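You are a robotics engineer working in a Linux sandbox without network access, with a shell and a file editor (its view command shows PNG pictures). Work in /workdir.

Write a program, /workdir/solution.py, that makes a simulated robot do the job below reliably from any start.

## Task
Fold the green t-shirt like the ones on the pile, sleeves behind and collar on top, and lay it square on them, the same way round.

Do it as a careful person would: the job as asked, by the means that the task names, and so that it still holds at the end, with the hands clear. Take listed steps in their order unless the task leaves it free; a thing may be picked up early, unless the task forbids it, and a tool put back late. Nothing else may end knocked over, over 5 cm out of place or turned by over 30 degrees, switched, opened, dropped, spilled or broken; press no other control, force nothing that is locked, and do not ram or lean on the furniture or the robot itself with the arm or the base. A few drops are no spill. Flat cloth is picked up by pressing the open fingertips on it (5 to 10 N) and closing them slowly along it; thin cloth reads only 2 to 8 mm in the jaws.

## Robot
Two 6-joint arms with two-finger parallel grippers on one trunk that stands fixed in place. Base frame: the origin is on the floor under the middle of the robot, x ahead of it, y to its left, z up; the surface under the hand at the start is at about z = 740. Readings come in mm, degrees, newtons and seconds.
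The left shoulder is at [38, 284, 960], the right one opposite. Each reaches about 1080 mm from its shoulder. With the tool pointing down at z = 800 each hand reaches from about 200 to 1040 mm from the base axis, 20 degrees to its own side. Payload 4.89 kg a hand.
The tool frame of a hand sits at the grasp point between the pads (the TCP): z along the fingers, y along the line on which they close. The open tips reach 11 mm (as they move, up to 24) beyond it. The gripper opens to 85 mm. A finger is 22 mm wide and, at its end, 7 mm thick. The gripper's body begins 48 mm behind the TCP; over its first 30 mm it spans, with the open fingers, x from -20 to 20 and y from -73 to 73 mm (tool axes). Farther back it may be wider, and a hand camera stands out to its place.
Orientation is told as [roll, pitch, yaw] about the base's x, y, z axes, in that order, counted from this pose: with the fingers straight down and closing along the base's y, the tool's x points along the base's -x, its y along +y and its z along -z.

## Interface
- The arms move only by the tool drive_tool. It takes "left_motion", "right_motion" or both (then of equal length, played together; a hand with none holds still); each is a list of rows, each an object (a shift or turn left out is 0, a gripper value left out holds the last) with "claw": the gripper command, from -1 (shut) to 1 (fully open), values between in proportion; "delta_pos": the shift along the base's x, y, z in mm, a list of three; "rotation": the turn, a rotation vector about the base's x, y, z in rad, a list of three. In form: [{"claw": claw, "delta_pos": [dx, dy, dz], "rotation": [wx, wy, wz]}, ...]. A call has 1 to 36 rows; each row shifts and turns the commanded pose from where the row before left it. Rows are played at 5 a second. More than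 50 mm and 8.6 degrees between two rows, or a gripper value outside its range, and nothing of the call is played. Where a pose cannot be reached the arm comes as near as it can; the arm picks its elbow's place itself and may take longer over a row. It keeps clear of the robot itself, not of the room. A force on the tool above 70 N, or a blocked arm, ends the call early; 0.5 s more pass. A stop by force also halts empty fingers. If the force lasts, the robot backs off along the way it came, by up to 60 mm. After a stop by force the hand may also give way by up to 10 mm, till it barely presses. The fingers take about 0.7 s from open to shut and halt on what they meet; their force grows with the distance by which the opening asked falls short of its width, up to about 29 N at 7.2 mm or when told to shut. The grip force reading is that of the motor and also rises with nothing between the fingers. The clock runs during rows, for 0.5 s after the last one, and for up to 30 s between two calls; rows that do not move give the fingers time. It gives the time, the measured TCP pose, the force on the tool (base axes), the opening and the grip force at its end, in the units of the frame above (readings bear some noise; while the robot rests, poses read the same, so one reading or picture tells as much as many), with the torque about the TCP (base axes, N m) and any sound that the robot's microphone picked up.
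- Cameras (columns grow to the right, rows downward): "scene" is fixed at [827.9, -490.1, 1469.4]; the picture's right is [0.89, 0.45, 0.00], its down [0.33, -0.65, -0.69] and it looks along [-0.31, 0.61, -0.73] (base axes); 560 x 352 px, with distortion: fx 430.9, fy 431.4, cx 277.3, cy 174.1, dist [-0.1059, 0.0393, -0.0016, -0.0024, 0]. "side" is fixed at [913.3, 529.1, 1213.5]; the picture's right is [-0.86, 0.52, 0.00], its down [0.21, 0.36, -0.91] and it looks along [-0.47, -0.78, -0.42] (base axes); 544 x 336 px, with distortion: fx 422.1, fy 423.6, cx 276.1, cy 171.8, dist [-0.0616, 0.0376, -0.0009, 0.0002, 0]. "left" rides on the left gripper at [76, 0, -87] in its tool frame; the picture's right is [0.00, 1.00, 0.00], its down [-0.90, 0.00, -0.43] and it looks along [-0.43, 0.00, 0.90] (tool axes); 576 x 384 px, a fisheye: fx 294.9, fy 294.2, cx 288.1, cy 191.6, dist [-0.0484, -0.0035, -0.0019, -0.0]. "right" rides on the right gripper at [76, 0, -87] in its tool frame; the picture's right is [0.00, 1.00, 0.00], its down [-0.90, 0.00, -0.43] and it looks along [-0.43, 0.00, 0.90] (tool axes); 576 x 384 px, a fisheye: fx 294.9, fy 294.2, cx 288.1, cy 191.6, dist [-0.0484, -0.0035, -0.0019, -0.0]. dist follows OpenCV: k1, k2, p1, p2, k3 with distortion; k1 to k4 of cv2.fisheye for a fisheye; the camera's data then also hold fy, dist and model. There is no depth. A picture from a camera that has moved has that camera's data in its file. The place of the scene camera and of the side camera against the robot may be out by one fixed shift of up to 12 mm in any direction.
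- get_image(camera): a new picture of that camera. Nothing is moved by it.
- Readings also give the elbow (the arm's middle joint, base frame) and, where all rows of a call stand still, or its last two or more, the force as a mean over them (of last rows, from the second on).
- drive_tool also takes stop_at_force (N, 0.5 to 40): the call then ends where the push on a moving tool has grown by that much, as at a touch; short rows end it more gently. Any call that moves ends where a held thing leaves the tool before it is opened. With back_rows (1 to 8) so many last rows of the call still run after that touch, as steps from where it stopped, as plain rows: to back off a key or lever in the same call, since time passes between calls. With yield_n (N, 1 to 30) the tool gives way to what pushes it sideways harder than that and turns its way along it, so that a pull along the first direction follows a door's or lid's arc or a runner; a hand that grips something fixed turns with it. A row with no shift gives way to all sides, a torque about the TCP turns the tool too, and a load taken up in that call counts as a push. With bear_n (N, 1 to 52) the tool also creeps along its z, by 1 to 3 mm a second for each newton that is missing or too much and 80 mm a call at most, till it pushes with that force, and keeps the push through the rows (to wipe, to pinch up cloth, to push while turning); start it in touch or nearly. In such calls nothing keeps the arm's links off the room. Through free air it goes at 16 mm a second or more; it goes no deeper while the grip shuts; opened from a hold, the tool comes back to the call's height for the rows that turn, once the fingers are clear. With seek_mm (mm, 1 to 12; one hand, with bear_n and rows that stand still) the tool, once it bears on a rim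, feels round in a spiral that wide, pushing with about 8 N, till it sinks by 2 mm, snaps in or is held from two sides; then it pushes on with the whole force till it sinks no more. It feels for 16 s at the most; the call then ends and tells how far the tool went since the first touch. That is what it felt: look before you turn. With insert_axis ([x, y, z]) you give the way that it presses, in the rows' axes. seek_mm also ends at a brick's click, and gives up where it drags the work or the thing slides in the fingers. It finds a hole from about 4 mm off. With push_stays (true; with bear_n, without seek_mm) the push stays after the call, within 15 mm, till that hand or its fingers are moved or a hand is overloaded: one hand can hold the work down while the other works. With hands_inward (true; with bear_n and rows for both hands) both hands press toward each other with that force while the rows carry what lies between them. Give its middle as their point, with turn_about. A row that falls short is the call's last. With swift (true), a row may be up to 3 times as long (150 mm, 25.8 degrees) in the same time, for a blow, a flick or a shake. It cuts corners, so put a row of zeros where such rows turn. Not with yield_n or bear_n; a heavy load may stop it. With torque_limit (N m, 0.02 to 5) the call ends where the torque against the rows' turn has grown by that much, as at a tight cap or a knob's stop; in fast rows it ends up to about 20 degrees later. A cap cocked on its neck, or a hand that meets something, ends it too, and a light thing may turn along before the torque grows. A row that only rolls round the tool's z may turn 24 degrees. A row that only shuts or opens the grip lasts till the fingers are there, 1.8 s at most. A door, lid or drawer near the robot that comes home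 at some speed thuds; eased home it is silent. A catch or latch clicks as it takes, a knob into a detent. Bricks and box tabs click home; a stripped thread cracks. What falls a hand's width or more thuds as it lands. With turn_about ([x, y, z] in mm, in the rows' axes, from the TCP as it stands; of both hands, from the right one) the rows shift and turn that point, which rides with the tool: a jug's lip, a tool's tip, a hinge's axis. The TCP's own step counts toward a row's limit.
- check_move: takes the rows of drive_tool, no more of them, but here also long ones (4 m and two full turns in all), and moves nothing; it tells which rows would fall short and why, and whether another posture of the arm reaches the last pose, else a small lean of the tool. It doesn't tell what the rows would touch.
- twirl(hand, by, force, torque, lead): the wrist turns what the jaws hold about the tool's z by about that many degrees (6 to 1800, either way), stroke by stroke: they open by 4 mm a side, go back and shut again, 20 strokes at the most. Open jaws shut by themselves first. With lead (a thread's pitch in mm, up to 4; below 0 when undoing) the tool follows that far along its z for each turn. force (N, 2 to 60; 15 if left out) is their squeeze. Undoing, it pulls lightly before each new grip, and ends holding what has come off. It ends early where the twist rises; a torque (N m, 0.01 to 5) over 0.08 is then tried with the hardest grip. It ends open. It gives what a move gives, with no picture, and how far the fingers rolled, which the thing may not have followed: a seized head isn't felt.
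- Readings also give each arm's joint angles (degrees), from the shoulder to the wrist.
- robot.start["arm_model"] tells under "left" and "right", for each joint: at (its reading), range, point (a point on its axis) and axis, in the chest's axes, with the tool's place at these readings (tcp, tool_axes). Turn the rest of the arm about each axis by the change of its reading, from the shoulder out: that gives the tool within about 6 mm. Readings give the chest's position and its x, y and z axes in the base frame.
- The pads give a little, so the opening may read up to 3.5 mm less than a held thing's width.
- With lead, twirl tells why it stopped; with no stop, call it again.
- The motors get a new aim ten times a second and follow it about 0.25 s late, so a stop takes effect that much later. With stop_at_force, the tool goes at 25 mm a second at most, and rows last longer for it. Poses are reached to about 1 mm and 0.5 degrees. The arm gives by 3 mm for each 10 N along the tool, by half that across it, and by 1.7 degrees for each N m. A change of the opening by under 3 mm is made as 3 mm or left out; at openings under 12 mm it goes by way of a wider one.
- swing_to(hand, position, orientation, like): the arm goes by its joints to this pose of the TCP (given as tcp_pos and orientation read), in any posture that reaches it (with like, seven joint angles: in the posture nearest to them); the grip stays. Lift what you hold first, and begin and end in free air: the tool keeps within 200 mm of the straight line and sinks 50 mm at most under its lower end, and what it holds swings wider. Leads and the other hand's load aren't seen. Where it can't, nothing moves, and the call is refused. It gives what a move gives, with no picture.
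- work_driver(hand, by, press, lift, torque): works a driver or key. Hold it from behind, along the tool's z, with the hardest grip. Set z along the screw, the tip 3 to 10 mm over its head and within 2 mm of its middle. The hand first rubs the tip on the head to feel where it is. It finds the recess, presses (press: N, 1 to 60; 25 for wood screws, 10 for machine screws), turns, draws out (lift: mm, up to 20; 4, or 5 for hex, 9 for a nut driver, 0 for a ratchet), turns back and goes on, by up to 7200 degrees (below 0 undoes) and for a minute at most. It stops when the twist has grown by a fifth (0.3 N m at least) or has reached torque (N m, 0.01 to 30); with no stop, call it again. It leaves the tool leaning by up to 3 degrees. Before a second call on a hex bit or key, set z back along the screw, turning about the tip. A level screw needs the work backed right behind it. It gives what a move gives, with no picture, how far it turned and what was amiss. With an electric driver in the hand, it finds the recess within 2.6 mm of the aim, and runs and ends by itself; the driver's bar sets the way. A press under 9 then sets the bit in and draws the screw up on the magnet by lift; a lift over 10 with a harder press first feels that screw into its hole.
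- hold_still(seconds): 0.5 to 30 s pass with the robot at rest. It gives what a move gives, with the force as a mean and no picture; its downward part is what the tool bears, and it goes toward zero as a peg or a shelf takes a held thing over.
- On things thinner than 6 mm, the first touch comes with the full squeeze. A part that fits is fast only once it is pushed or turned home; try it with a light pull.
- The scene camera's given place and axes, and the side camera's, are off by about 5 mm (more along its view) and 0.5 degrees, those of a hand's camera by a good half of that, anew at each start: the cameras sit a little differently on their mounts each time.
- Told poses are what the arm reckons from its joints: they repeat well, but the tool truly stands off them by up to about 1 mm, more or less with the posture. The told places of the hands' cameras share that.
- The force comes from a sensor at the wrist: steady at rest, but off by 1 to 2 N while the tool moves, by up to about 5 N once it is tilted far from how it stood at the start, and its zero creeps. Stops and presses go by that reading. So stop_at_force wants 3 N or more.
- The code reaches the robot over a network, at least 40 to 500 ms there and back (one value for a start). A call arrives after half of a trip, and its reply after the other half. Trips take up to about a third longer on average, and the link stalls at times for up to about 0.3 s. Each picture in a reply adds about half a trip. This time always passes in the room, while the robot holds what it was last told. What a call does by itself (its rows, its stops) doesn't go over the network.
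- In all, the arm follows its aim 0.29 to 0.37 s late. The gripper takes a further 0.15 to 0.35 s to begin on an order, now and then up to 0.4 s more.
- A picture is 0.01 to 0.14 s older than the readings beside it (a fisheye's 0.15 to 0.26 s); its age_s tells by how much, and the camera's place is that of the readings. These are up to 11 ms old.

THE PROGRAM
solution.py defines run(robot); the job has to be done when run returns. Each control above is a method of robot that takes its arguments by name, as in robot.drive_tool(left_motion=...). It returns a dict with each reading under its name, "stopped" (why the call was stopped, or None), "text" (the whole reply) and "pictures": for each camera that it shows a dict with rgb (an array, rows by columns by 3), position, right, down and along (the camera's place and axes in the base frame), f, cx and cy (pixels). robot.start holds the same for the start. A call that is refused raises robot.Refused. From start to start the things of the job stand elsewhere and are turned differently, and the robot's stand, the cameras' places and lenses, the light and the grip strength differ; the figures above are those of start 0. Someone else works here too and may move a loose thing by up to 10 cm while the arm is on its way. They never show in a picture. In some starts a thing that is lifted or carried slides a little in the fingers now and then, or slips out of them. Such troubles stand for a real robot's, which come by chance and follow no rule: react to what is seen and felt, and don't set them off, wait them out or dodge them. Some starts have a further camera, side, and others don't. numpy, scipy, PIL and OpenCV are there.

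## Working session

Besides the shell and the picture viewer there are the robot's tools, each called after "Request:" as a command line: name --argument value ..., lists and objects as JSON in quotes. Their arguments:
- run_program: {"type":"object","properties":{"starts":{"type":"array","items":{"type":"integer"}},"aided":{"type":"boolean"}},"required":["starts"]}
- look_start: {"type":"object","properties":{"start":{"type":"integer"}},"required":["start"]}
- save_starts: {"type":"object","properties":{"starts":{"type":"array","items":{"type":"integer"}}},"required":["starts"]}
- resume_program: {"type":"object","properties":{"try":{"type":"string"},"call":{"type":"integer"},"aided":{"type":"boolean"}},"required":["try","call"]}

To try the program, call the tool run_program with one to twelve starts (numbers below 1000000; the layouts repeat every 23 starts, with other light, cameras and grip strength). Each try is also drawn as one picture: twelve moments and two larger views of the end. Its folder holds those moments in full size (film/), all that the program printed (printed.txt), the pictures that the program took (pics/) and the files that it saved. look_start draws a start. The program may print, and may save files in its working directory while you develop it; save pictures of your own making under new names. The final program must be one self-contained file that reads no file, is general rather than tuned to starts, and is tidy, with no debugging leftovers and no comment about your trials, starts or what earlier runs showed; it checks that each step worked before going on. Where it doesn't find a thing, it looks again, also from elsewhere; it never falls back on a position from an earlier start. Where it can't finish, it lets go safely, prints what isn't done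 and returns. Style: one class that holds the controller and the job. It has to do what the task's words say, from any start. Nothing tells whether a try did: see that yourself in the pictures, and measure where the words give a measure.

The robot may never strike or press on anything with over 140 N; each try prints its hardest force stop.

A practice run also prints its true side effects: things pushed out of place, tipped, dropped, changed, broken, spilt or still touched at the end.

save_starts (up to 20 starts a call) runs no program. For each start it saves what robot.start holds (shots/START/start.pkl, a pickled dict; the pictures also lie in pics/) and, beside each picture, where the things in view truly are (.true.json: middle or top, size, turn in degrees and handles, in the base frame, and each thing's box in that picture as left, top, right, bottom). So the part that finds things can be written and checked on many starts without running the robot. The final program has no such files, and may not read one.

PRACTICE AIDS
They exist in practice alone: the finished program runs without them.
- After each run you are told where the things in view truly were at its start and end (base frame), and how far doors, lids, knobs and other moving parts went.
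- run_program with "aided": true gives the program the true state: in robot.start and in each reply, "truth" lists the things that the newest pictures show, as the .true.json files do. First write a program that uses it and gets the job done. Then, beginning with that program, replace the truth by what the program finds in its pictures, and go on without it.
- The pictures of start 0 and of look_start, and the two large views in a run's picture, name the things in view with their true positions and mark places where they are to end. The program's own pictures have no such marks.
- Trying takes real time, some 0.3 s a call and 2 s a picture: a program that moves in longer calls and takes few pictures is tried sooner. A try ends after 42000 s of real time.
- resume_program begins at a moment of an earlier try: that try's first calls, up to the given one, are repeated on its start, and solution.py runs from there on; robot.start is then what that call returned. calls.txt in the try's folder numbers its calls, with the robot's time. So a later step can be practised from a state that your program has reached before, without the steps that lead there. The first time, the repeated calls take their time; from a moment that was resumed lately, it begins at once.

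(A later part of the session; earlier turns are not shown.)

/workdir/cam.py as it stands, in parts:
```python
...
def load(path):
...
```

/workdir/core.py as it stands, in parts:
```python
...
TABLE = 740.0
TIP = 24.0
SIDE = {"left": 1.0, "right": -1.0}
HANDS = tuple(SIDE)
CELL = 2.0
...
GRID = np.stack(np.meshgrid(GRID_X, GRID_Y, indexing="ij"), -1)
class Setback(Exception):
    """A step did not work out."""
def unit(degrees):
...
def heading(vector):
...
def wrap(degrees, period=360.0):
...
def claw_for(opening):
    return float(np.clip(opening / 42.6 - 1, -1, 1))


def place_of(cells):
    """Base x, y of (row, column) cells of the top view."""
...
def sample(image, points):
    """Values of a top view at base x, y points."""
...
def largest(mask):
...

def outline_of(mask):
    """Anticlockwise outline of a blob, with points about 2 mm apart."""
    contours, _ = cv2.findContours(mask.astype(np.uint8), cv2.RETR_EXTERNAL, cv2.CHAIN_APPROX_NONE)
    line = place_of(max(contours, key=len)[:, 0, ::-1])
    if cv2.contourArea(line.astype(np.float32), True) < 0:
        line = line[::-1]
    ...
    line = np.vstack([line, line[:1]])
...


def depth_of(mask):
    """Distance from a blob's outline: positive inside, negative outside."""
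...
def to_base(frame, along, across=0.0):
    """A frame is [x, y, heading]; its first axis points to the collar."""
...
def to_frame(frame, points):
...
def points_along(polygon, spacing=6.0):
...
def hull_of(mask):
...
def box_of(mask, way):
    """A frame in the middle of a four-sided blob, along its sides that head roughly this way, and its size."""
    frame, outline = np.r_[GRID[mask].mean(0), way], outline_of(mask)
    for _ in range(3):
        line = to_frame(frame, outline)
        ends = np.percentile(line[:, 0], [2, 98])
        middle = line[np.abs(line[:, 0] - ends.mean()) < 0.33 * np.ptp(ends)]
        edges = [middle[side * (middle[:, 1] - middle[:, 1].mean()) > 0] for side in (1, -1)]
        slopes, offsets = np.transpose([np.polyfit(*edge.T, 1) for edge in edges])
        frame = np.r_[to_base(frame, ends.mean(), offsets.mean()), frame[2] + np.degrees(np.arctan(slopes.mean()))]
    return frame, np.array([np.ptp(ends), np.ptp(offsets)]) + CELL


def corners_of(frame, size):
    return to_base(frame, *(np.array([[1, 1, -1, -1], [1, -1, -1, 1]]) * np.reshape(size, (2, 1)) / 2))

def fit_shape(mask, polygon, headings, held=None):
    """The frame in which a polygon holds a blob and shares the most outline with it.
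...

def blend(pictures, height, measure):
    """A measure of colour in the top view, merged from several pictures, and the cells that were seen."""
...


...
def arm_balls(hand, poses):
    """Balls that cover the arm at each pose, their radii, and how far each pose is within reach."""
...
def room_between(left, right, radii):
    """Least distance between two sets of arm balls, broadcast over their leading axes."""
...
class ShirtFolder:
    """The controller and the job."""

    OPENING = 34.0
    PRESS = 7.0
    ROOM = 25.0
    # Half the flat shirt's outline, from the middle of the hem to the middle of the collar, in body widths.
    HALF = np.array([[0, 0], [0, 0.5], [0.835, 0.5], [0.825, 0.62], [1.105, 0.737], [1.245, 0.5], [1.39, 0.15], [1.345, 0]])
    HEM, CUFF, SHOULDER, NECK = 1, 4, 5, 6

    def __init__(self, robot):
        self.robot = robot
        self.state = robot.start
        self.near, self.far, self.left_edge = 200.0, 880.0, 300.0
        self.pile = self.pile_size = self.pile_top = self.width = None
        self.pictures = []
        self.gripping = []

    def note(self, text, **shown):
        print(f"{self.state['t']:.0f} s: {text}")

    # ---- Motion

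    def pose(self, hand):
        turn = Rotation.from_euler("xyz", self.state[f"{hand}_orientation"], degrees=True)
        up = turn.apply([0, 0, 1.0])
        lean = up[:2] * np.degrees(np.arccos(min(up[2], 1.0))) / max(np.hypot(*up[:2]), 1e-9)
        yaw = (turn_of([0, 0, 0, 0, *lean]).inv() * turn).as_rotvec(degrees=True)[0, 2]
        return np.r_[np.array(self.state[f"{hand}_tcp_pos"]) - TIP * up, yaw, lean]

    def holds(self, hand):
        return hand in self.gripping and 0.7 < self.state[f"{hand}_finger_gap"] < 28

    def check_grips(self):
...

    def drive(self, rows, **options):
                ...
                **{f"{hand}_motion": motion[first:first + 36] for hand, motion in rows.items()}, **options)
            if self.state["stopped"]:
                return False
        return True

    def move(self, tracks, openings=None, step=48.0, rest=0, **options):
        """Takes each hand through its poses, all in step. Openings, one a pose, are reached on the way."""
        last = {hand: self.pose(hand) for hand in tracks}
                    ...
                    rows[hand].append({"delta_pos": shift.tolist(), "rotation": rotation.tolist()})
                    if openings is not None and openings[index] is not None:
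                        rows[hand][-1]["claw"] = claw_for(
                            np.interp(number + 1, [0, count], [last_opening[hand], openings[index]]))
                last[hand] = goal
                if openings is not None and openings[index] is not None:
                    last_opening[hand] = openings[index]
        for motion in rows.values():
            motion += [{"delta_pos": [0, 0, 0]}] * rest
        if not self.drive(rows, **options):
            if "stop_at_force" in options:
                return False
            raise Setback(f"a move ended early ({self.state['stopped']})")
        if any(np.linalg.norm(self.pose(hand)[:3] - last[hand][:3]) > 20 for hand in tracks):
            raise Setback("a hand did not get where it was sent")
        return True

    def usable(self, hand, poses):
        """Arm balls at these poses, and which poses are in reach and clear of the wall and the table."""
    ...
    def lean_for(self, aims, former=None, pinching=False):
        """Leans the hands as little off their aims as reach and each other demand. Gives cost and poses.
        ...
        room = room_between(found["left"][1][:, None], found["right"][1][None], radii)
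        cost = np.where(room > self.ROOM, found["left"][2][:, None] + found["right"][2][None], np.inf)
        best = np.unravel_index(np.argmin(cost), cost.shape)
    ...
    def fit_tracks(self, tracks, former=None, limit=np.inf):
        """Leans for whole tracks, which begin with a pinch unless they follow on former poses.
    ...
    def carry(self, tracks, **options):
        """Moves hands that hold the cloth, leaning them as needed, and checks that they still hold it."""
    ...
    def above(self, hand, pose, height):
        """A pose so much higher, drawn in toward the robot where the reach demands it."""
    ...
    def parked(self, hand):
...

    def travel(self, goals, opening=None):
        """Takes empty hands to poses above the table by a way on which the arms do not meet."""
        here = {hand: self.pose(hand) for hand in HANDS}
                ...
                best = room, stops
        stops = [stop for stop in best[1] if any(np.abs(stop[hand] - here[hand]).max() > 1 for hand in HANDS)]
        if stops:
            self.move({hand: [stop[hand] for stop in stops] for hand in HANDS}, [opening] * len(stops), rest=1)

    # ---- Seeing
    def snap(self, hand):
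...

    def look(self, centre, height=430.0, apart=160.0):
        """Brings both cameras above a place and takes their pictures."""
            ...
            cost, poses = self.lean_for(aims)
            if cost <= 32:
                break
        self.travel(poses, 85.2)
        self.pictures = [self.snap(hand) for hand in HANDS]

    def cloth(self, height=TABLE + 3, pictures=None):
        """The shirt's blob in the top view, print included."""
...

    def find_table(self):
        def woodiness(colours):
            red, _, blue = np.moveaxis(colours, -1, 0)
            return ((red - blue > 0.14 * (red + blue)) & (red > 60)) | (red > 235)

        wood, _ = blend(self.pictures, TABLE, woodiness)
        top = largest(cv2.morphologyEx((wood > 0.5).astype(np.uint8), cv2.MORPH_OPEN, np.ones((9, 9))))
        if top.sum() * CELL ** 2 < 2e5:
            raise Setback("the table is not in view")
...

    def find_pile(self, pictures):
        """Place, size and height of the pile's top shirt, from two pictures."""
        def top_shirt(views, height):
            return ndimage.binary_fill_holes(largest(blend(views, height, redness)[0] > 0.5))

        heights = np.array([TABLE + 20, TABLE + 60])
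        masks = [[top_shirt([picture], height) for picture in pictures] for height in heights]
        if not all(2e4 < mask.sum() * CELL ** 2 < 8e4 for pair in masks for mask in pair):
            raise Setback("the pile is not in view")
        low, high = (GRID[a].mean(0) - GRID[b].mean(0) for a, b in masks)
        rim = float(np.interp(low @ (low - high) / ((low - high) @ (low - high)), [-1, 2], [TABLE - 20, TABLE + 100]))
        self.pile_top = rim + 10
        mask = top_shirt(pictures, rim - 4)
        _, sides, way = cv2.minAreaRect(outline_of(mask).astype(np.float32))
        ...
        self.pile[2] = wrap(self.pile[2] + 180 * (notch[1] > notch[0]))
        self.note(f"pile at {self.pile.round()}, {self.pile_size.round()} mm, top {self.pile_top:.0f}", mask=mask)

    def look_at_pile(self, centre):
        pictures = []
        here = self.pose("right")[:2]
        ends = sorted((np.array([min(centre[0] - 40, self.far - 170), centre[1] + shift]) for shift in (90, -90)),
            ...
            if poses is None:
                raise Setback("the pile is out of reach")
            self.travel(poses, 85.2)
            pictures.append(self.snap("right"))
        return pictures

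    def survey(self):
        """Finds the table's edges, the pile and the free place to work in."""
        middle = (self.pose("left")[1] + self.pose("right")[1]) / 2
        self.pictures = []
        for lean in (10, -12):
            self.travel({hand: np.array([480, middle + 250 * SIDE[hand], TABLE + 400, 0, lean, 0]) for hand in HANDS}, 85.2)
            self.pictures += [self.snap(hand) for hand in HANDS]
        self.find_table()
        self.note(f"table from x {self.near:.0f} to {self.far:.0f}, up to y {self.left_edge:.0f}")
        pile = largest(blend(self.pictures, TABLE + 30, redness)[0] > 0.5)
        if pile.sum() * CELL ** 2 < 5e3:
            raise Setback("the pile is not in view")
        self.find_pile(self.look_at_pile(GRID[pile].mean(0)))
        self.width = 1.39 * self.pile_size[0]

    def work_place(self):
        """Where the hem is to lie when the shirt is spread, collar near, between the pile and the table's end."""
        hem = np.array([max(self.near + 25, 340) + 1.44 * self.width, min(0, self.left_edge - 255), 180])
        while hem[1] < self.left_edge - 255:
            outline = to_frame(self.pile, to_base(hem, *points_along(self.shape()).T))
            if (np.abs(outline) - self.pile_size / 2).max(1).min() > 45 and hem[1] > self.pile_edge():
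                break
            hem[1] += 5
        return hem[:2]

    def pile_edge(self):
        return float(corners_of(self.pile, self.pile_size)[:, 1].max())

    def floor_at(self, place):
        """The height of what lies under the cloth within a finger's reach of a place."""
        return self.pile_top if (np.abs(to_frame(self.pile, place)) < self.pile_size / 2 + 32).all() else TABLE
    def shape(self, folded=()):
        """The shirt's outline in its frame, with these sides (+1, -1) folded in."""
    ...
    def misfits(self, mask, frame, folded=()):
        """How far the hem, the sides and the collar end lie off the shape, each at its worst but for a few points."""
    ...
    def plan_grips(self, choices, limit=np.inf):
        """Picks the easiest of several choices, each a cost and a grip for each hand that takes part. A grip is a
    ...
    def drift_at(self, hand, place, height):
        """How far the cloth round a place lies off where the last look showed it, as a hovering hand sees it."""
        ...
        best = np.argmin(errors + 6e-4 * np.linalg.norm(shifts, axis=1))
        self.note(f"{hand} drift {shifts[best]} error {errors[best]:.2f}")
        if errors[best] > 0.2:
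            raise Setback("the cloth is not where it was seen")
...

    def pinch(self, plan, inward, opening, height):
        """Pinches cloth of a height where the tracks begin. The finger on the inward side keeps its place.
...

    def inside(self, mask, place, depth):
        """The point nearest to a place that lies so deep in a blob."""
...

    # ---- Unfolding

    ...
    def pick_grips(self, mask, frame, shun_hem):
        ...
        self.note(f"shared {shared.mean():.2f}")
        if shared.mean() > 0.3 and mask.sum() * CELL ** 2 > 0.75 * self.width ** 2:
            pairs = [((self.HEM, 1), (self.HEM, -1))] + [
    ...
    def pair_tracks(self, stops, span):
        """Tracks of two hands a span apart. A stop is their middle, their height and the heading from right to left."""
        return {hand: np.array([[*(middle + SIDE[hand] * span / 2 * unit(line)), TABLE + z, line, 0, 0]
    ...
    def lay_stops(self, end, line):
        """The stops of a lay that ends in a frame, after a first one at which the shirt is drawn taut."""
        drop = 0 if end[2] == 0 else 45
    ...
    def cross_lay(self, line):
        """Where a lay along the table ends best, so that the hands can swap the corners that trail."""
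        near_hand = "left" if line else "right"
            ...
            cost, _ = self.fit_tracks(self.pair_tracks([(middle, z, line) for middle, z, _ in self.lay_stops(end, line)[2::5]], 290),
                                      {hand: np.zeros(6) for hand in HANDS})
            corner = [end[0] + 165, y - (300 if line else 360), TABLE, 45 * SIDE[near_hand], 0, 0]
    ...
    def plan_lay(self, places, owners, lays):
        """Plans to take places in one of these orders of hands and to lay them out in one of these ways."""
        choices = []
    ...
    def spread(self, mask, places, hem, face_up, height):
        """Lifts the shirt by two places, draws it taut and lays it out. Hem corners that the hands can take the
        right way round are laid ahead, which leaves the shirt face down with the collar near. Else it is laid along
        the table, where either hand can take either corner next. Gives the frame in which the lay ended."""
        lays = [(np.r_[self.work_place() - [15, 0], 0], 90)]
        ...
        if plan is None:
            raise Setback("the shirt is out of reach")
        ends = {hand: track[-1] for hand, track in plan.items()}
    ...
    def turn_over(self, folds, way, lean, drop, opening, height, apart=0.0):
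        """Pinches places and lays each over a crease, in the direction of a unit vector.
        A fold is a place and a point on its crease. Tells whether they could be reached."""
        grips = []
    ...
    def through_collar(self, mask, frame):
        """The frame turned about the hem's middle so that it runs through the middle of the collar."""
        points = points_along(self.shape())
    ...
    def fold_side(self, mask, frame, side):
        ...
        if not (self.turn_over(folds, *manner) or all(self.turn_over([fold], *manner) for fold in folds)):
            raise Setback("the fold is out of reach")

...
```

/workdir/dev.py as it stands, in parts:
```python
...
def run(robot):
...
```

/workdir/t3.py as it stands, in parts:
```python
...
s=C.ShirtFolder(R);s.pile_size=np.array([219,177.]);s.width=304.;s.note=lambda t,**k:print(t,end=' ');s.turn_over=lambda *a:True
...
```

View /workdir/tmp/a.jpg

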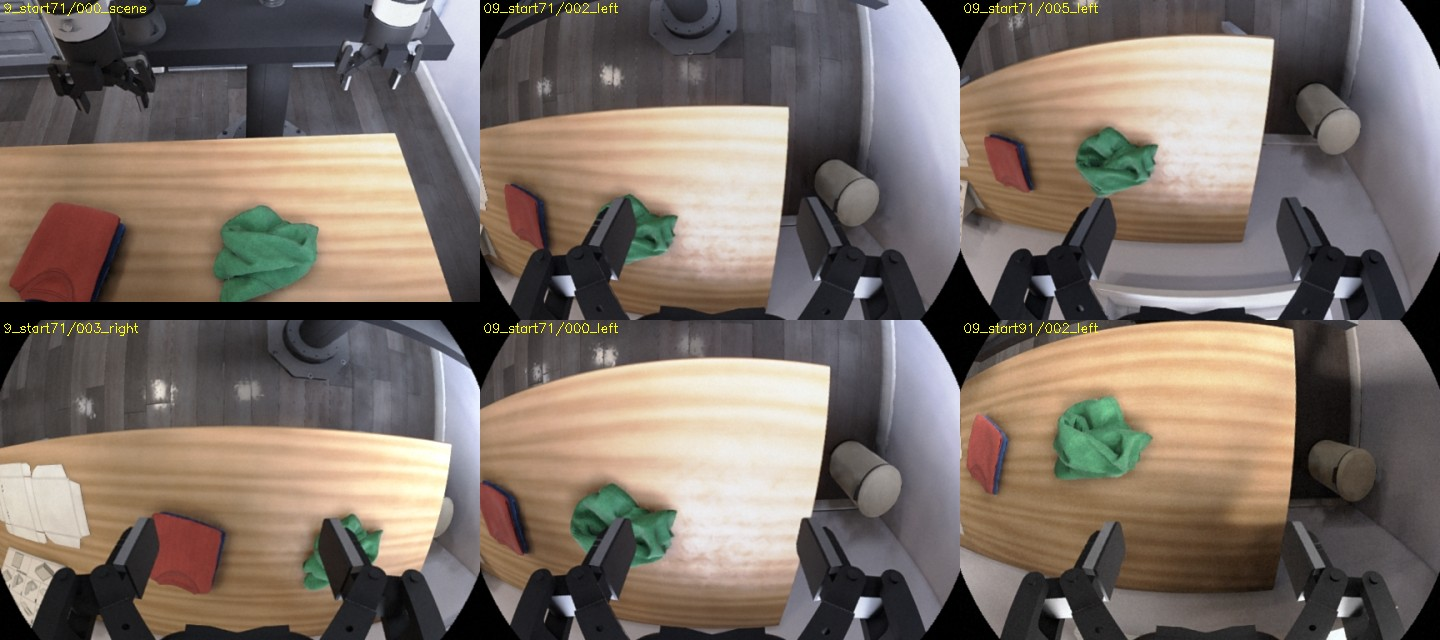

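```bash
cd /workdir && python3 view.py tmp/a.jpg 6 260 270 $(for s in 75 76 77 79 81 82 91 94 98 84; do ls runs/009_start$s/v03_u.npz runs/009_start$s/v04_side.npz runs/009_start$s/v05_side.npz; done)
```

```text
(no output)
```

View /workdir/tmp/a.jpg

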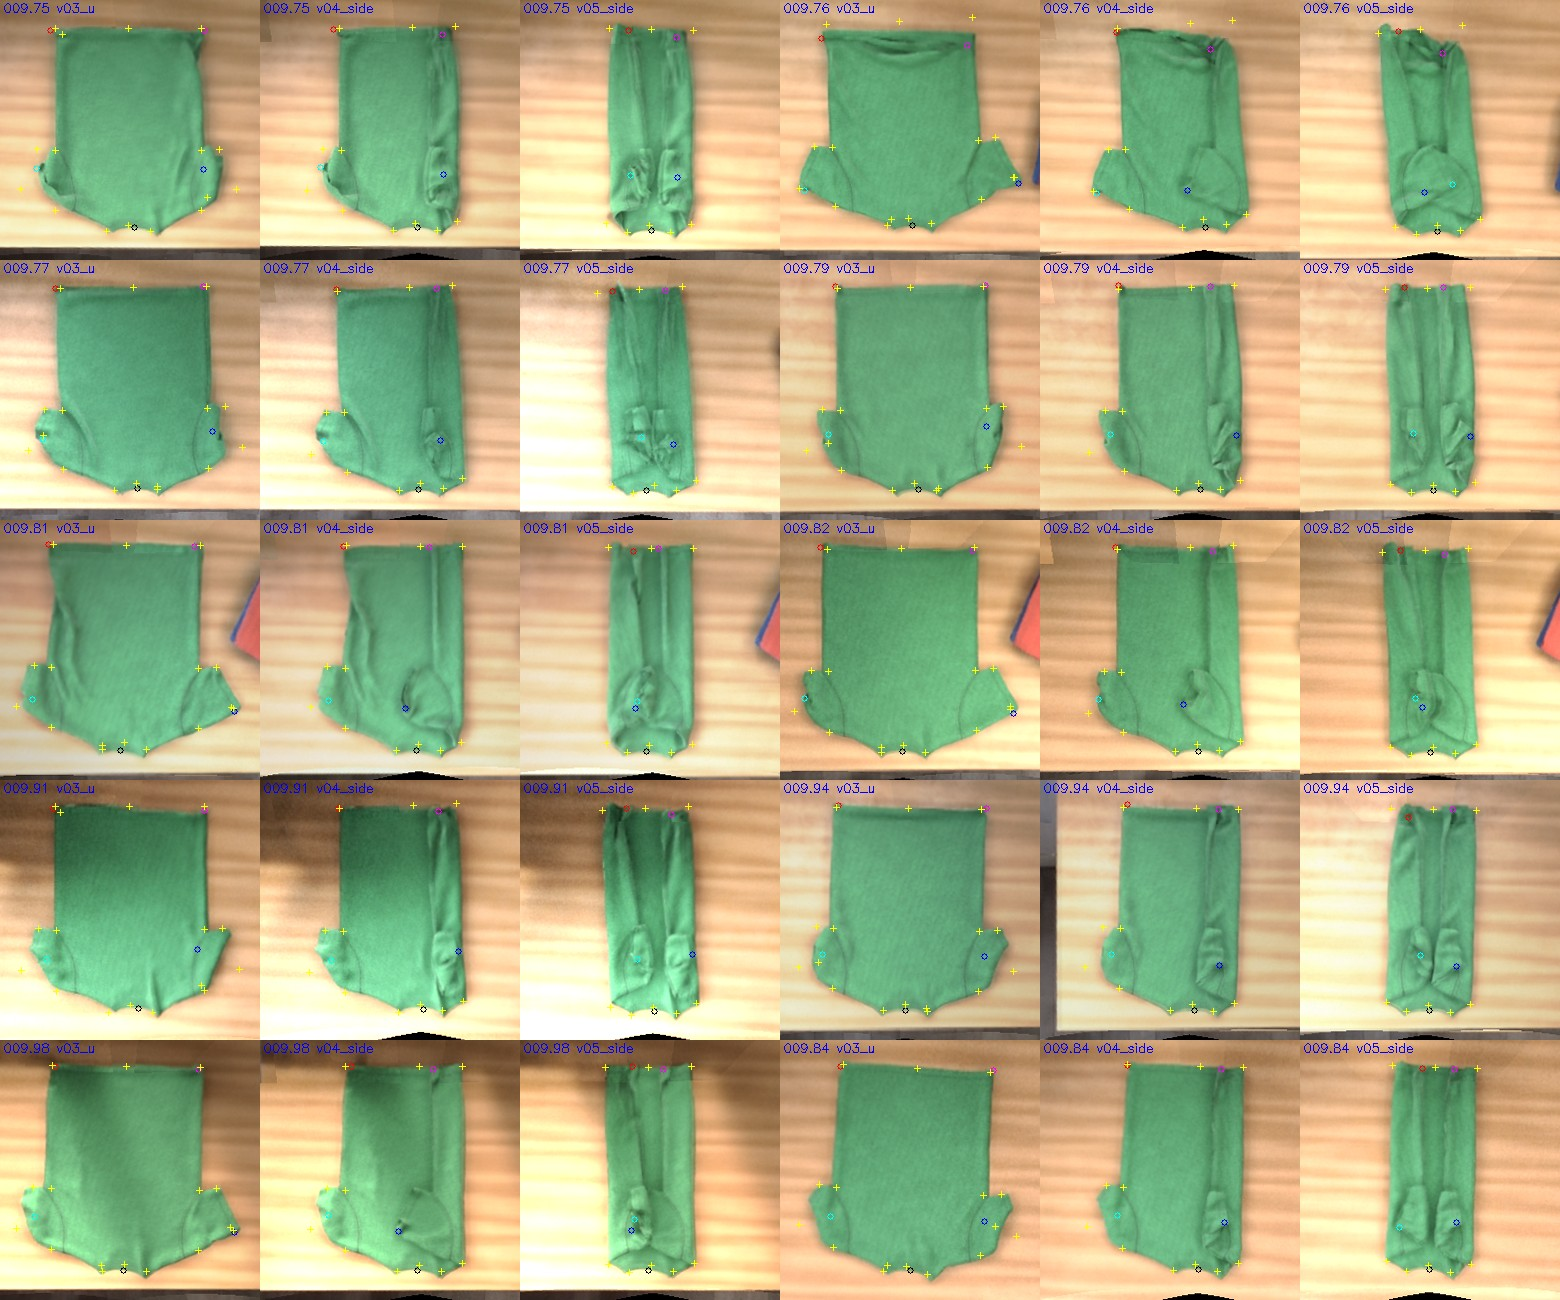

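```bash
cd /workdir && for f in runs/007_start{47,50,49,57,66}/log.txt runs/009_start{77,81,82,76,94}/log.txt; do echo $f $(grep -E "view .* (side|packet|done)" $f | sed -E 's/.*view [0-9]+ ([a-z]+) area ([0-9]+).* top ([0-9.]+) open (.*)/\1 a\2 top \3 open \4;/'); done; grep -E "pinched|gaps|Setback:" runs/007_start49/log.txt | tail -4 | cut -c1-220; grep -E "pinched|gaps|carry|finger_gap|grasp_force|wrist_force" runs/009_start84/log.txt | tail -8| cut -c1-220;  grep -E "pinched|gaps|carry|finger_gap|grasp_force|wrist_force" runs/009_start98/log.txt | tail -9| cut -c1-320; python3 - <<'E'
import numpy as np,json
d=np.load('runs/009_start77/v07_done.npz');print(json.loads(str(d['truth']))['green t-shirt'])
E
```

```text
runs/007_start47/log.txt side a101 top 782.0 open 0.68; side a71 top 781.0 open 0.49; packet a38 top 781.0 open 0.25; done a38 top 821.0 open 0.26;
runs/007_start50/log.txt side a103 top 772.0 open 0.7; side a73 top 775.0 open 0.5; packet a39 top 779.0 open 0.26; done a38 top 823.0 open 0.25;
runs/007_start49/log.txt side a104 top 780.0 open 0.7; side a78 top 778.0 open 0.54; packet a40 top 788.0 open 0.27;
runs/007_start57/log.txt side a105 top 770.0 open 0.72; side a73 top 778.0 open 0.5; packet a38 top 782.0 open 0.25; done a56 top 835.0 open 0.39;
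runs/007_start66/log.txt side a102 top 776.0 open 0.71; side a67 top 788.0 open 0.47; packet a36 top 788.0 open 0.24; done a57 top 838.0 open 0.4;
runs/009_start77/log.txt side a108 top 770.0 open 0.74; side a71 top 776.0 open 0.5; packet a37 top 784.0 open 0.25; done a40 top 823.0 open 0.26;
runs/009_start81/log.txt side a107 top 779.0 open 0.72; side a75 top 781.0 open 0.5; packet a36 top 797.0 open 0.24; done a38 top 839.0 open 0.25;
runs/009_start82/log.txt side a109 top 774.0 open 0.74; side a76 top 780.0 open 0.51; packet a40 top 777.0 open 0.27; done a35 top 839.0 open 0.23;
runs/009_start76/log.txt side a104 top 784.0 open 0.71; side a74 top 784.0 open 0.51; packet a40 top 787.0 open 0.28; done a36 top 838.0 open 0.25;
runs/009_start94/log.txt side a106 top 772.0 open 0.72; side a75 top 778.0 open 0.5; packet a37 top 805.0 open 0.24; done a31 top 838.0 open 0.2;
[194s w4840] pinched 2.0 mm at [933. 146. 750.  54. -24. -33.], 6.9 mm at [924. 284. 744. -86.  -1.   0.]
[199s w4962] gaps 6.0 2.0
[222s w5194] pinched 6.4 mm at [713. 249. 748. -94.  -0.   0.], 6.9 mm at [711.  98. 747.  87.  -1.  -0.]
<run_path>.Setback: a move ended early (stopped in row 4 (left hand): the held thing left the tool; the commanded pose is now the measured one)
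[127s w2908] gaps 3.2 2.8
[154s w3310] pinched 6.8 mm at [416. -76. 744.  88.  -0.  -0.], 6.8 mm at [424.  59. 744. -92.  -0.   0.]
left_wrist_force: [0.2, 0.1, 0.4]
left_finger_gap: 0.0
left_grasp_force: 15.0
right_wrist_force: [-0.3, 0.2, -0.4]
right_finger_gap: 4.8
right_grasp_force: 22.1
[152s w3438] gaps 3.1 4.0
[166s w3639] carry {'left': [[798.0, 83.0, 740.0, -92.0, -0.0, -0.0], [842.0, -343.0, 978.0, -63.0, -44.0, 44.0], [682.0, -470.0, 800.0, -63.0, -44.0, 44.0]], 'right': [[791.0, -74.0, 740.0, 88.0, 0.0, 0.0], [913.0, -483.0, 978.0, 117.0, 0.0, 0.0], [753.0, -611.0, 800.0, 117.0, 0.0, 0.0]]}
[177s w3812] pinched 4.0 mm at [820.  86. 746. -92.  -0.   0.], 1.7 mm at [816. -74. 748.  88.  -0.   0.]
left_wrist_force: [-0.5, 0.7, -2.7]
left_finger_gap: 3.6
left_grasp_force: 27.6
right_wrist_force: [-0.4, 0.0, 0.1]
right_finger_gap: 0.0
right_grasp_force: 0.2
{'name': 'green t-shirt', 'centre': [781.0, -410.0, 797.0], 'corners': [[671.0, -350.0, 793.0], [708.0, -517.0, 794.0], [896.0, -488.0, 790.0], [860.0, -301.0, 781.0]], 'top_z': 823.0, 'own_corners': [[872.0, -359.0, 794.0], [864.0, -426.0, 805.0], [829.0, -455.0, 791.0], [730.0, -366.0, 794.0]], 'lies_open': 0.26, 'neck': [881.0, -370.0, 797.0]}
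```

```bash
cd /workdir && python3 - <<'E'
import glob,subprocess,json,numpy as np
args=[]
for r in ('007_start47','007_start50','009_start77'):
    d=f'runs/{r}/pics/'
    p=np.load(glob.glob(f'runs/{r}/v*done.npz')[0])['pile']
    for cam in ('scene','side'):
        fs=sorted(glob.glob(d+f'*_{cam}.png'))
        for k,z in ((-3,880),(-2,800),(-1,790)):
            if len(fs)>3: args.append(f'{fs[k]}:{p[0]:.0f},{p[1]:.0f},{z}')
print(len(args))
subprocess.run(['python3','crop.py','tmp/a.jpg','6','260','200']+args)
E
```

```text
18
```

View /workdir/tmp/a.jpg

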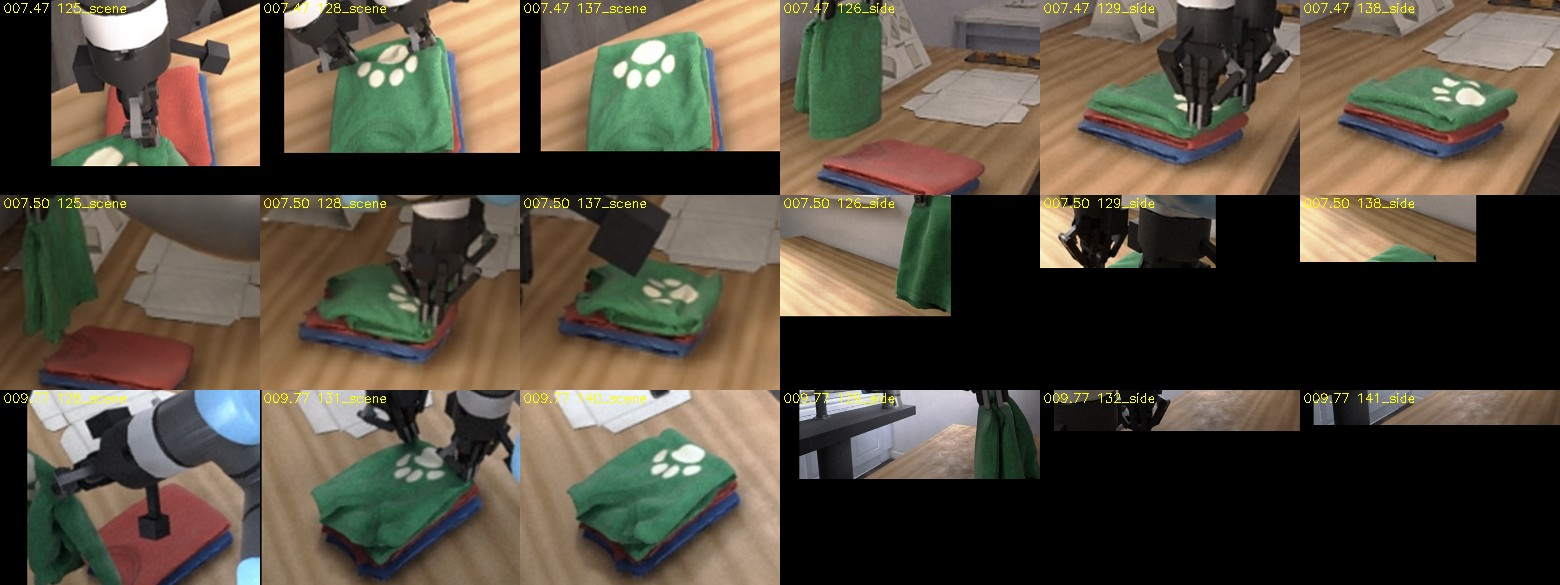

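```bash
cd /workdir && for f in runs/009_start*/log.txt; do awk '/ span /{l=$4"/"$6} /gaps/{if(l){printf l" ";l=""}} END{print ""}' $f; done | tr '\n' ';'; echo; for s in 49 50 57 66; do grep -E "packet \[|final off" runs/007_start$s/log.txt | cut -c1-150; python3 - <<E
import numpy as np,json,glob
d=np.load(glob.glob('runs/007_start$s/v*packet.npz')[0]);T=json.loads(str(d['truth']))['green t-shirt'];print(T['corners'],T['own_corners'][:2],T['neck'])
E
done; grep -E "carry|pinched" runs/007_start50/log.txt | tail -3 | cut -c1-300; grep carry runs/009_start77/log.txt | cut -c1-330; python3 - <<'E'
import json,numpy as np,core as C
S=json.load(open('tmp/stands.json'))
print({k:round(np.linalg.norm(C.to_base(np.r_[s['pile'],s['yaw']],118.,70.)-[60,420])) for k,s in S.items()})
E
head -30 t3.py
```

```text
317/1.76 323/2.26 331/3.96 ;315/1.45 292/1.85 ;293/1.75 295/1.50 ;301/2.50 306/1.65 ;303/1.50 327/2.15 ;313/2.50 316/3.30 ;291/1.75 311/2.90 ;309/2.65 303/1.35 ;292/2.05 314/3.00 ;294/2.10 313/2.00 ;291/1.85 306/1.65 ;308/2.15 296/3.10 ;
[210s w5069] packet [ 625.  178. -183.] [212. 204.]
[[543.0, 274.0, 766.0], [560.0, 87.0, 768.0], [729.0, 86.0, 760.0], [723.0, 282.0, 767.0]] [[535.0, 204.0, 754.0], [529.0, 130.0, 770.0]] [535.0, 175.0, 742.0]
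[151s w3929] packet [ 451.    2. -180.] [216. 190.]
[185s w4816] final off [-10.   6.] turn 4.5 size [214. 191.] extent [-116.  -93.] [ 99. 105.]
[[352.0, 84.0, 750.0], [388.0, -95.0, 743.0], [560.0, -84.0, 748.0], [555.0, 92.0, 749.0]] [[345.0, 43.0, 742.0], [392.0, -51.0, 776.0]] [364.0, -3.0, 742.0]
[159s w4004] packet [ 449.   -3. -178.] [217. 180.]
[195s w4920] final off [-21.  59.] turn -41.4 size [362. 178.] extent [-192.  -89.] [121. 202.]
[[343.0, 68.0, 742.0], [349.0, -94.0, 764.0], [558.0, -85.0, 756.0], [549.0, 87.0, 756.0]] [[350.0, 13.0, 745.0], [347.0, -39.0, 751.0]] [356.0, -2.0, 742.0]
[180s w4482] packet [ 472.  321. -180.] [214. 181.]
[216s w5125] final off [-37.  93.] turn -50.5 size [348. 189.] extent [-182.  -61.] [ 95. 248.]
[[397.0, 411.0, 774.0], [396.0, 231.0, 744.0], [580.0, 246.0, 752.0], [568.0, 400.0, 757.0]] [[395.0, 382.0, 781.0], [410.0, 285.0, 771.0]] [372.0, 307.0, 742.0]
[133s w3456] pinched 3.6 mm at [740. -65. 744.  91.  -0.   0.], 5.7 mm at [755.  78. 744. -90.  -0.  -0.]
[151s w3934] carry short 0 ends {'left': [401.0, -270.0, 797.0, -95.0, 0.0, 0.0], 'right': [388.0, -407.0, 797.0, 85.0, 0.0, 0.0]}
[163s w4102] pinched 6.7 mm at [530.  71. 749. -90.  -1.   0.], 7.6 mm at [530. -67. 747.  90.  -0.  -0.]
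[186s w3718] carry {'left': [[778.0, 48.0, 740.0, -87.0, 0.0, -0.0], [876.0, -309.0, 967.0, -76.0, -44.0, 44.0], [683.0, -365.0, 799.0, -76.0, -16.0, 16.0]], 'right': [[785.0, -93.0, 740.0, 93.0, -0.0, 0.0], [909.0, -447.0, 967.0, 104.0, 0.0, 0.0], [716.0, -503.0, 799.0, 104.0, 0.0, 0.0]]}
{'0': 1009, '1': 950, '2': 1220, '3': 966, '4': 902, '5': 1119, '6': 1153, '7': 1091, '8': 1110, '9': 979, '10': 1018, '11': 843, '12': 1169, '13': 1102, '14': 988, '15': 1064, '16': 1020, '17': 853, '18': 920, '19': 1098, '20': 695, '21': 889, '22': 1068}
import glob,json,numpy as np,core as C
from t1 import R
s=C.ShirtFolder(R);s.pile_size=np.array([219,177.]);s.width=304.;s.note=lambda t,**k:print(t,end=' ');s.turn_over=lambda *a:True
for d in sorted(glob.glob('runs/007_*')):
    print(d[-2:],end=': ')
    for f,fo in zip([sorted(glob.glob(d+'/v*_u.npz'))[-1]]+sorted(glob.glob(d+'/v*_side.npz')),((),(1,),(1,-1))):
        z=np.load(f);m=z['mask'];fr=C.fit_shape(m,s.shape(fo),range(168,193,3));f2=s.through_collar(m,fr);n=np.array(json.loads(str(z['truth']))['green t-shirt']['neck'][:2])
        print('turn',f2[2]-fr[2],'neck',C.to_frame(fr,n)[1].round(),'->',C.to_frame(f2,n)[1].round(),end=' | ')
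    s.tuck_in(m,fr);print()
```

```bash
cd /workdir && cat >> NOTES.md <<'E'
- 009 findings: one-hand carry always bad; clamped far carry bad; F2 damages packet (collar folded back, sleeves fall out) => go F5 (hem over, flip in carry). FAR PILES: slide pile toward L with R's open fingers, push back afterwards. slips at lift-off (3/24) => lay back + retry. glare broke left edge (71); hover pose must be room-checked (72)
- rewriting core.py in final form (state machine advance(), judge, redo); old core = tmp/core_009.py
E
python3 - <<'E'
s=open('core.py').read()
def rep(a,b,n=1):
    global s
    assert s.count(a)==n,(a,s.count(a))
    s=s.replace(a,b)
def between(a,b,new):
    global s
    i=s.index(a);j=s.index(b,i) if b else len(s)
    s=s[:i]+new+s[j:]

between('''    OPENING = 34.0''','''    # ---- Motion''','''    PRESS = 7.0
    # Half the flat shirt's outline, from the middle of the hem to the middle of the collar, in body widths.
    HALF = np.array([[0, 0], [0, 0.5], [0.835, 0.5], [0.825, 0.62], [1.105, 0.737], [1.245, 0.5], [1.39, 0.15], [1.345, 0]])
    HEM, CUFF, SHOULDER, NECK = 1, 4, 5, 6
    # How far the job has got. From FLAT to PACKET this is also the number of folds made.
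    HEAP, FLAT, STRIP, PACKET, STACKED = -1, 0, 2, 3, 4
    # For each stage on the table: the height of the cameras, half their distance and the height of the cloth's outline.
    VIEWS = {-1: (330, 130, 12), 0: (430, 160, 3), 1: (400, 130, 8), 2: (400, 130, 8), 3: (330, 110, 16)}
    # Seconds after which no new start is made, and after which the job is given up.
    LAST_START, LAST_STEP = 750.0, 1300.0

    def __init__(self, robot):
        self.robot = robot
        self.state = robot.start
        self.near, self.far, self.left_edge = 200.0, 880.0, 300.0
        self.pile = self.pile_size = self.pile_top = self.pile_home = self.width = None
        self.place = self.last_lay = None
        self.stage = self.HEAP
        self.room = 25.0
        self.touch_ups = 0
        self.pictures = []
        self.gripping = []

    def note(self, text):
        print(f"{self.state['t']:.0f} s: {text}")

''')
rep('''    def holds(self, hand):
        return hand in self.gripping and 0.7 < self.state[f"{hand}_finger_gap"] < 28
''','''    def holds(self, hand, least=0.7):
        return hand in self.gripping and least < self.state[f"{hand}_finger_gap"] < 28
''')
rep('''        """Takes each hand through its poses, all in step. Openings, one a pose, are reached on the way."""''',
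'''        """Takes each hand through its poses, all in step. Free hands reach the openings, one a pose, on the way."""''')
rep('''                    if openings is not None and openings[index] is not None:
                        rows[hand][-1]["claw"] = claw_for(
                            np.interp(number + 1, [0, count], [last_opening[hand], openings[index]]))
                last[hand] = goal
                if openings is not None and openings[index] is not None:
                    last_opening[hand] = openings[index]
''','''                    if openings and hand not in self.gripping:
                        rows[hand][-1]["claw"] = claw_for(
                            np.interp(number + 1, [0, count], [last_opening[hand], openings[index]]))
                last[hand] = goal
                if openings:
                    last_opening[hand] = openings[index]
''')
rep('def move(self, tracks, openings=None, step=48.0, rest=0, **options):','def move(self, tracks, openings=None, step=48.0, rest=0):')
rep('''        if not self.drive(rows, **options):
            if "stop_at_force" in options:
                return False
            raise Setback(f"a move ended early ({self.state['stopped']})")
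        if any(np.linalg.norm(self.pose(hand)[:3] - last[hand][:3]) > 20 for hand in tracks):
            raise Setback("a hand did not get where it was sent")
        return True
''','''        self.drive(rows)
        if any(np.linalg.norm(self.pose(hand)[:3] - last[hand][:3]) > 20 for hand in tracks):
            if "other arm" in self.state["text"]:
                self.room = min(self.room + 8, 49)
            raise Setback("a hand did not get where it was sent")
''')
rep('''            if self.state["stopped"]:
                return False
        return True
''','''            if self.state["stopped"]:
                raise Setback(f"a move ended early ({self.state['stopped']})")
''')
rep('''        cost = np.where(room > self.ROOM, found''','''        if pinching and len(aims) == 2:
            left, right = (arm_balls(hand, found[hand][0] + [0, 0, self.HOVER, 0, 0, 0])[0] for hand in HANDS)
            room = np.minimum(room, room_between(left[:, None], right[None], radii) + 5)
        cost = np.where(room > self.room, found''')
rep('    PRESS = 7.0\n','    PRESS = 7.0\n    HOVER = 85.0\n')
rep('''    def travel(self, goals, opening=None):
        """Takes empty hands to poses above the table by a way on which the arms do not meet."""''','''    def travel(self, goals, opening=OPEN):
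        """Takes the hands to poses above the table by a way on which the arms do not meet."""''')
rep('TIP = 24.0\n','TIP = 24.0\nOPEN = 85.2\n')
rep('opening / 42.6 - 1','2 * opening / OPEN - 1')
s=s.replace('self.travel(poses, 85.2)','self.travel(poses)').replace('for hand in HANDS}, 85.2)','for hand in HANDS})')
rep('''        stops = [stop for stop in best[1] if any(np.abs(stop[hand] - here[hand]).max() > 1 for hand in HANDS)]
        if stops:
            self.move({hand: [stop[hand] for stop in stops] for hand in HANDS}, [opening] * len(stops), rest=1)
''','''        stops = [stop for stop in best[1] if any(np.abs(stop[hand] - here[hand]).max() > 1 for hand in HANDS)] or [goals] * 4
        self.move({hand: [stop[hand] for stop in stops] for hand in HANDS}, [opening] * len(stops), rest=1)
''')
rep('def look(self, centre, height=430.0, apart=160.0):','def look(self, centre, height, apart):')
rep('''            if cost <= 32:
                break
        self.travel(poses)
''','''            if cost <= 32:
                break
        if poses is None:
            raise Setback("there is no place to look from")
        self.travel(poses)
''')
between('    def cloth(self','    def find_table','''    def cloth(self, height):
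        """The shirt's blob in the top view, print included."""
        green, _ = blend(self.pictures, height, greenness)
        on_table = (GRID[..., 0] > self.near - 120) & (GRID[..., 0] < self.far)
        return ndimage.binary_fill_holes(largest((cv2.GaussianBlur(green, (0, 0), 0.7) > 0.5) & on_table))

    def print_on(self, mask, height):
        """Where the white print on the shirt's front shows amid its blob."""
        return (blend(self.pictures, height, whiteness)[0] > 0.5) & (depth_of(mask) > 8)

''')
rep('''        def woodiness(colours):
            red, _, blue = np.moveaxis(colours, -1, 0)
            return ((red - blue > 0.14 * (red + blue)) & (red > 60)) | (red > 235)

''','')
rep('''def blend(''','''def whiteness(colours):
    red, green, blue = np.moveaxis(colours, -1, 0)
    return (blue > 0.8 * red) & (red > 0.9 * green) & (green > 90)


def woodiness(colours):
    red, _, blue = np.moveaxis(colours, -1, 0)
    return ((red - blue > 0.14 * (red + blue)) & (red > 60)) | ((red > 190) & (red > blue + 3)) | (red > 235)


def blend(''')
rep('''def outline_of(''','''def area_of(mask):
    return float(mask.sum() * CELL ** 2)


def outline_of(''')
rep('top.sum() * CELL ** 2','area_of(top)');rep('2e4 < mask.sum() * CELL ** 2 < 8e4','2e4 < area_of(mask) < 8e4')
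rep('mask.sum() * CELL ** 2 > 0.75','area_of(mask) > 0.75')
rep('''    def find_pile(self, pictures):
        """Place, size and height of the pile's top shirt, from two pictures."""
''','''    def find_pile(self, centre):
        """Looks at the pile from two places for the place, size and height of its top shirt."""
''')
rep('''        heights = np.array([TABLE + 20, TABLE + 60])
        masks = [[top_shirt([picture], height) for picture in pictures] for height in heights]
        if not all(2e4 < area_of(mask) < 8e4 for pair in masks for mask in pair):
            raise Setback("the pile is not in view")
''','''        for _ in range(3):
            self.look_at_pile(centre)
            masks = [[top_shirt([picture], TABLE + height) for picture in self.pictures] for height in (20, 60)]
            seen = max(masks[0], key=area_of)
            if area_of(seen) < 3e3:
                raise Setback("the pile is not in view")
            centre, former = GRID[seen].mean(0), centre
            if all(2e4 < area_of(mask) < 8e4 for pair in masks for mask in pair) and np.linalg.norm(centre - former) < 70:
                break
        else:
            raise Setback("the pile is not in full view")
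''')
rep('mask = top_shirt(pictures, rim - 4)','mask = top_shirt(self.pictures, rim - 4)')
rep('''        self.note(f"pile at {self.pile.round()}, {self.pile_size.round()} mm, top {self.pile_top:.0f}", mask=mask)
''','')
rep('''    def look_at_pile(self, centre):
        pictures = []
''','''    def look_at_pile(self, centre):
        self.pictures = []
''')
rep('''            pictures.append(self.snap("right"))
        return pictures
''','''            self.pictures.append(self.snap("right"))
''')
between('    def survey(self)','    def work_place','''    def survey(self):
        """Finds the table's edges, the pile and the shirt, from other places if they do not show at once."""
        middle = (self.pose("left")[1] + self.pose("right")[1]) / 2
        self.pictures = []
        for shift in (0, -200, 200):
            for lean in (10, -12):
                self.travel({hand: np.array([480, middle + shift + 250 * SIDE[hand], TABLE + 400, 0, lean, 0]) for hand in HANDS})
                self.pictures += [self.snap(hand) for hand in HANDS]
            self.find_table()
            pile, shirt = largest(blend(self.pictures, TABLE + 30, redness)[0] > 0.5), self.cloth(TABLE + 25)
            if min(area_of(pile), area_of(shirt)) > 5e3:
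                self.find_pile(GRID[pile].mean(0))
                self.width = 1.39 * self.pile_size[0]
                self.place = GRID[shirt].mean(0)
                return
        raise Setback("the pile or the shirt is not in view")

    def find_shirt(self):
        """The shirt's blob, seen from right above it. Searches along the table if it is not where it was left."""
        height, apart, thickness = self.VIEWS[self.stage]
        for y in (0, -300, 300, 0):
            self.look(self.place, height, apart)
            mask = self.cloth(TABLE + thickness)
            seen = area_of(mask) > 5e3
            self.place, former = GRID[mask].mean(0) if seen else np.array([self.near + 350, y]), self.place
            if seen and np.linalg.norm(self.place - former) < 140:
                return mask
        raise Setback("the shirt is not in view")

''')
rep('''        self.note(f"{hand} drift {shifts[best]} error {errors[best]:.2f}")
''','')
between('    def pinch(self','    def inside(self','''    def pinch(self, plan, inward, opening, height, least=0.7):
        """Pinches cloth of a height where the tracks begin. The finger on the inward side keeps its place.
        A hand that gets less than the least thickness tries again, wider and farther in."""
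        poses = {hand: track[0] for hand, track in plan.items()}
        self.travel({hand: self.above(hand, poses[hand], self.HOVER) if hand in poses else self.parked(hand) for hand in HANDS}, opening)
        poses = {hand: pose + [*self.drift_at(hand, pose[:2], pose[2] + height), 0, 0, 0, 0] for hand, pose in poses.items()}
        ways = {hand: unit(pose[3] + 90) * np.copysign(1, unit(pose[3] + 90) @ inward[hand]) for hand, pose in poses.items()}
        for wanted in (least, 0.7, 0.7):
            on_table = all(pose[2] == TABLE for pose in poses.values())
            self.move({hand: [pose + [0, 0, 6 if on_table else 14, 0, 0, 0]] for hand, pose in poses.items()}, step=30)
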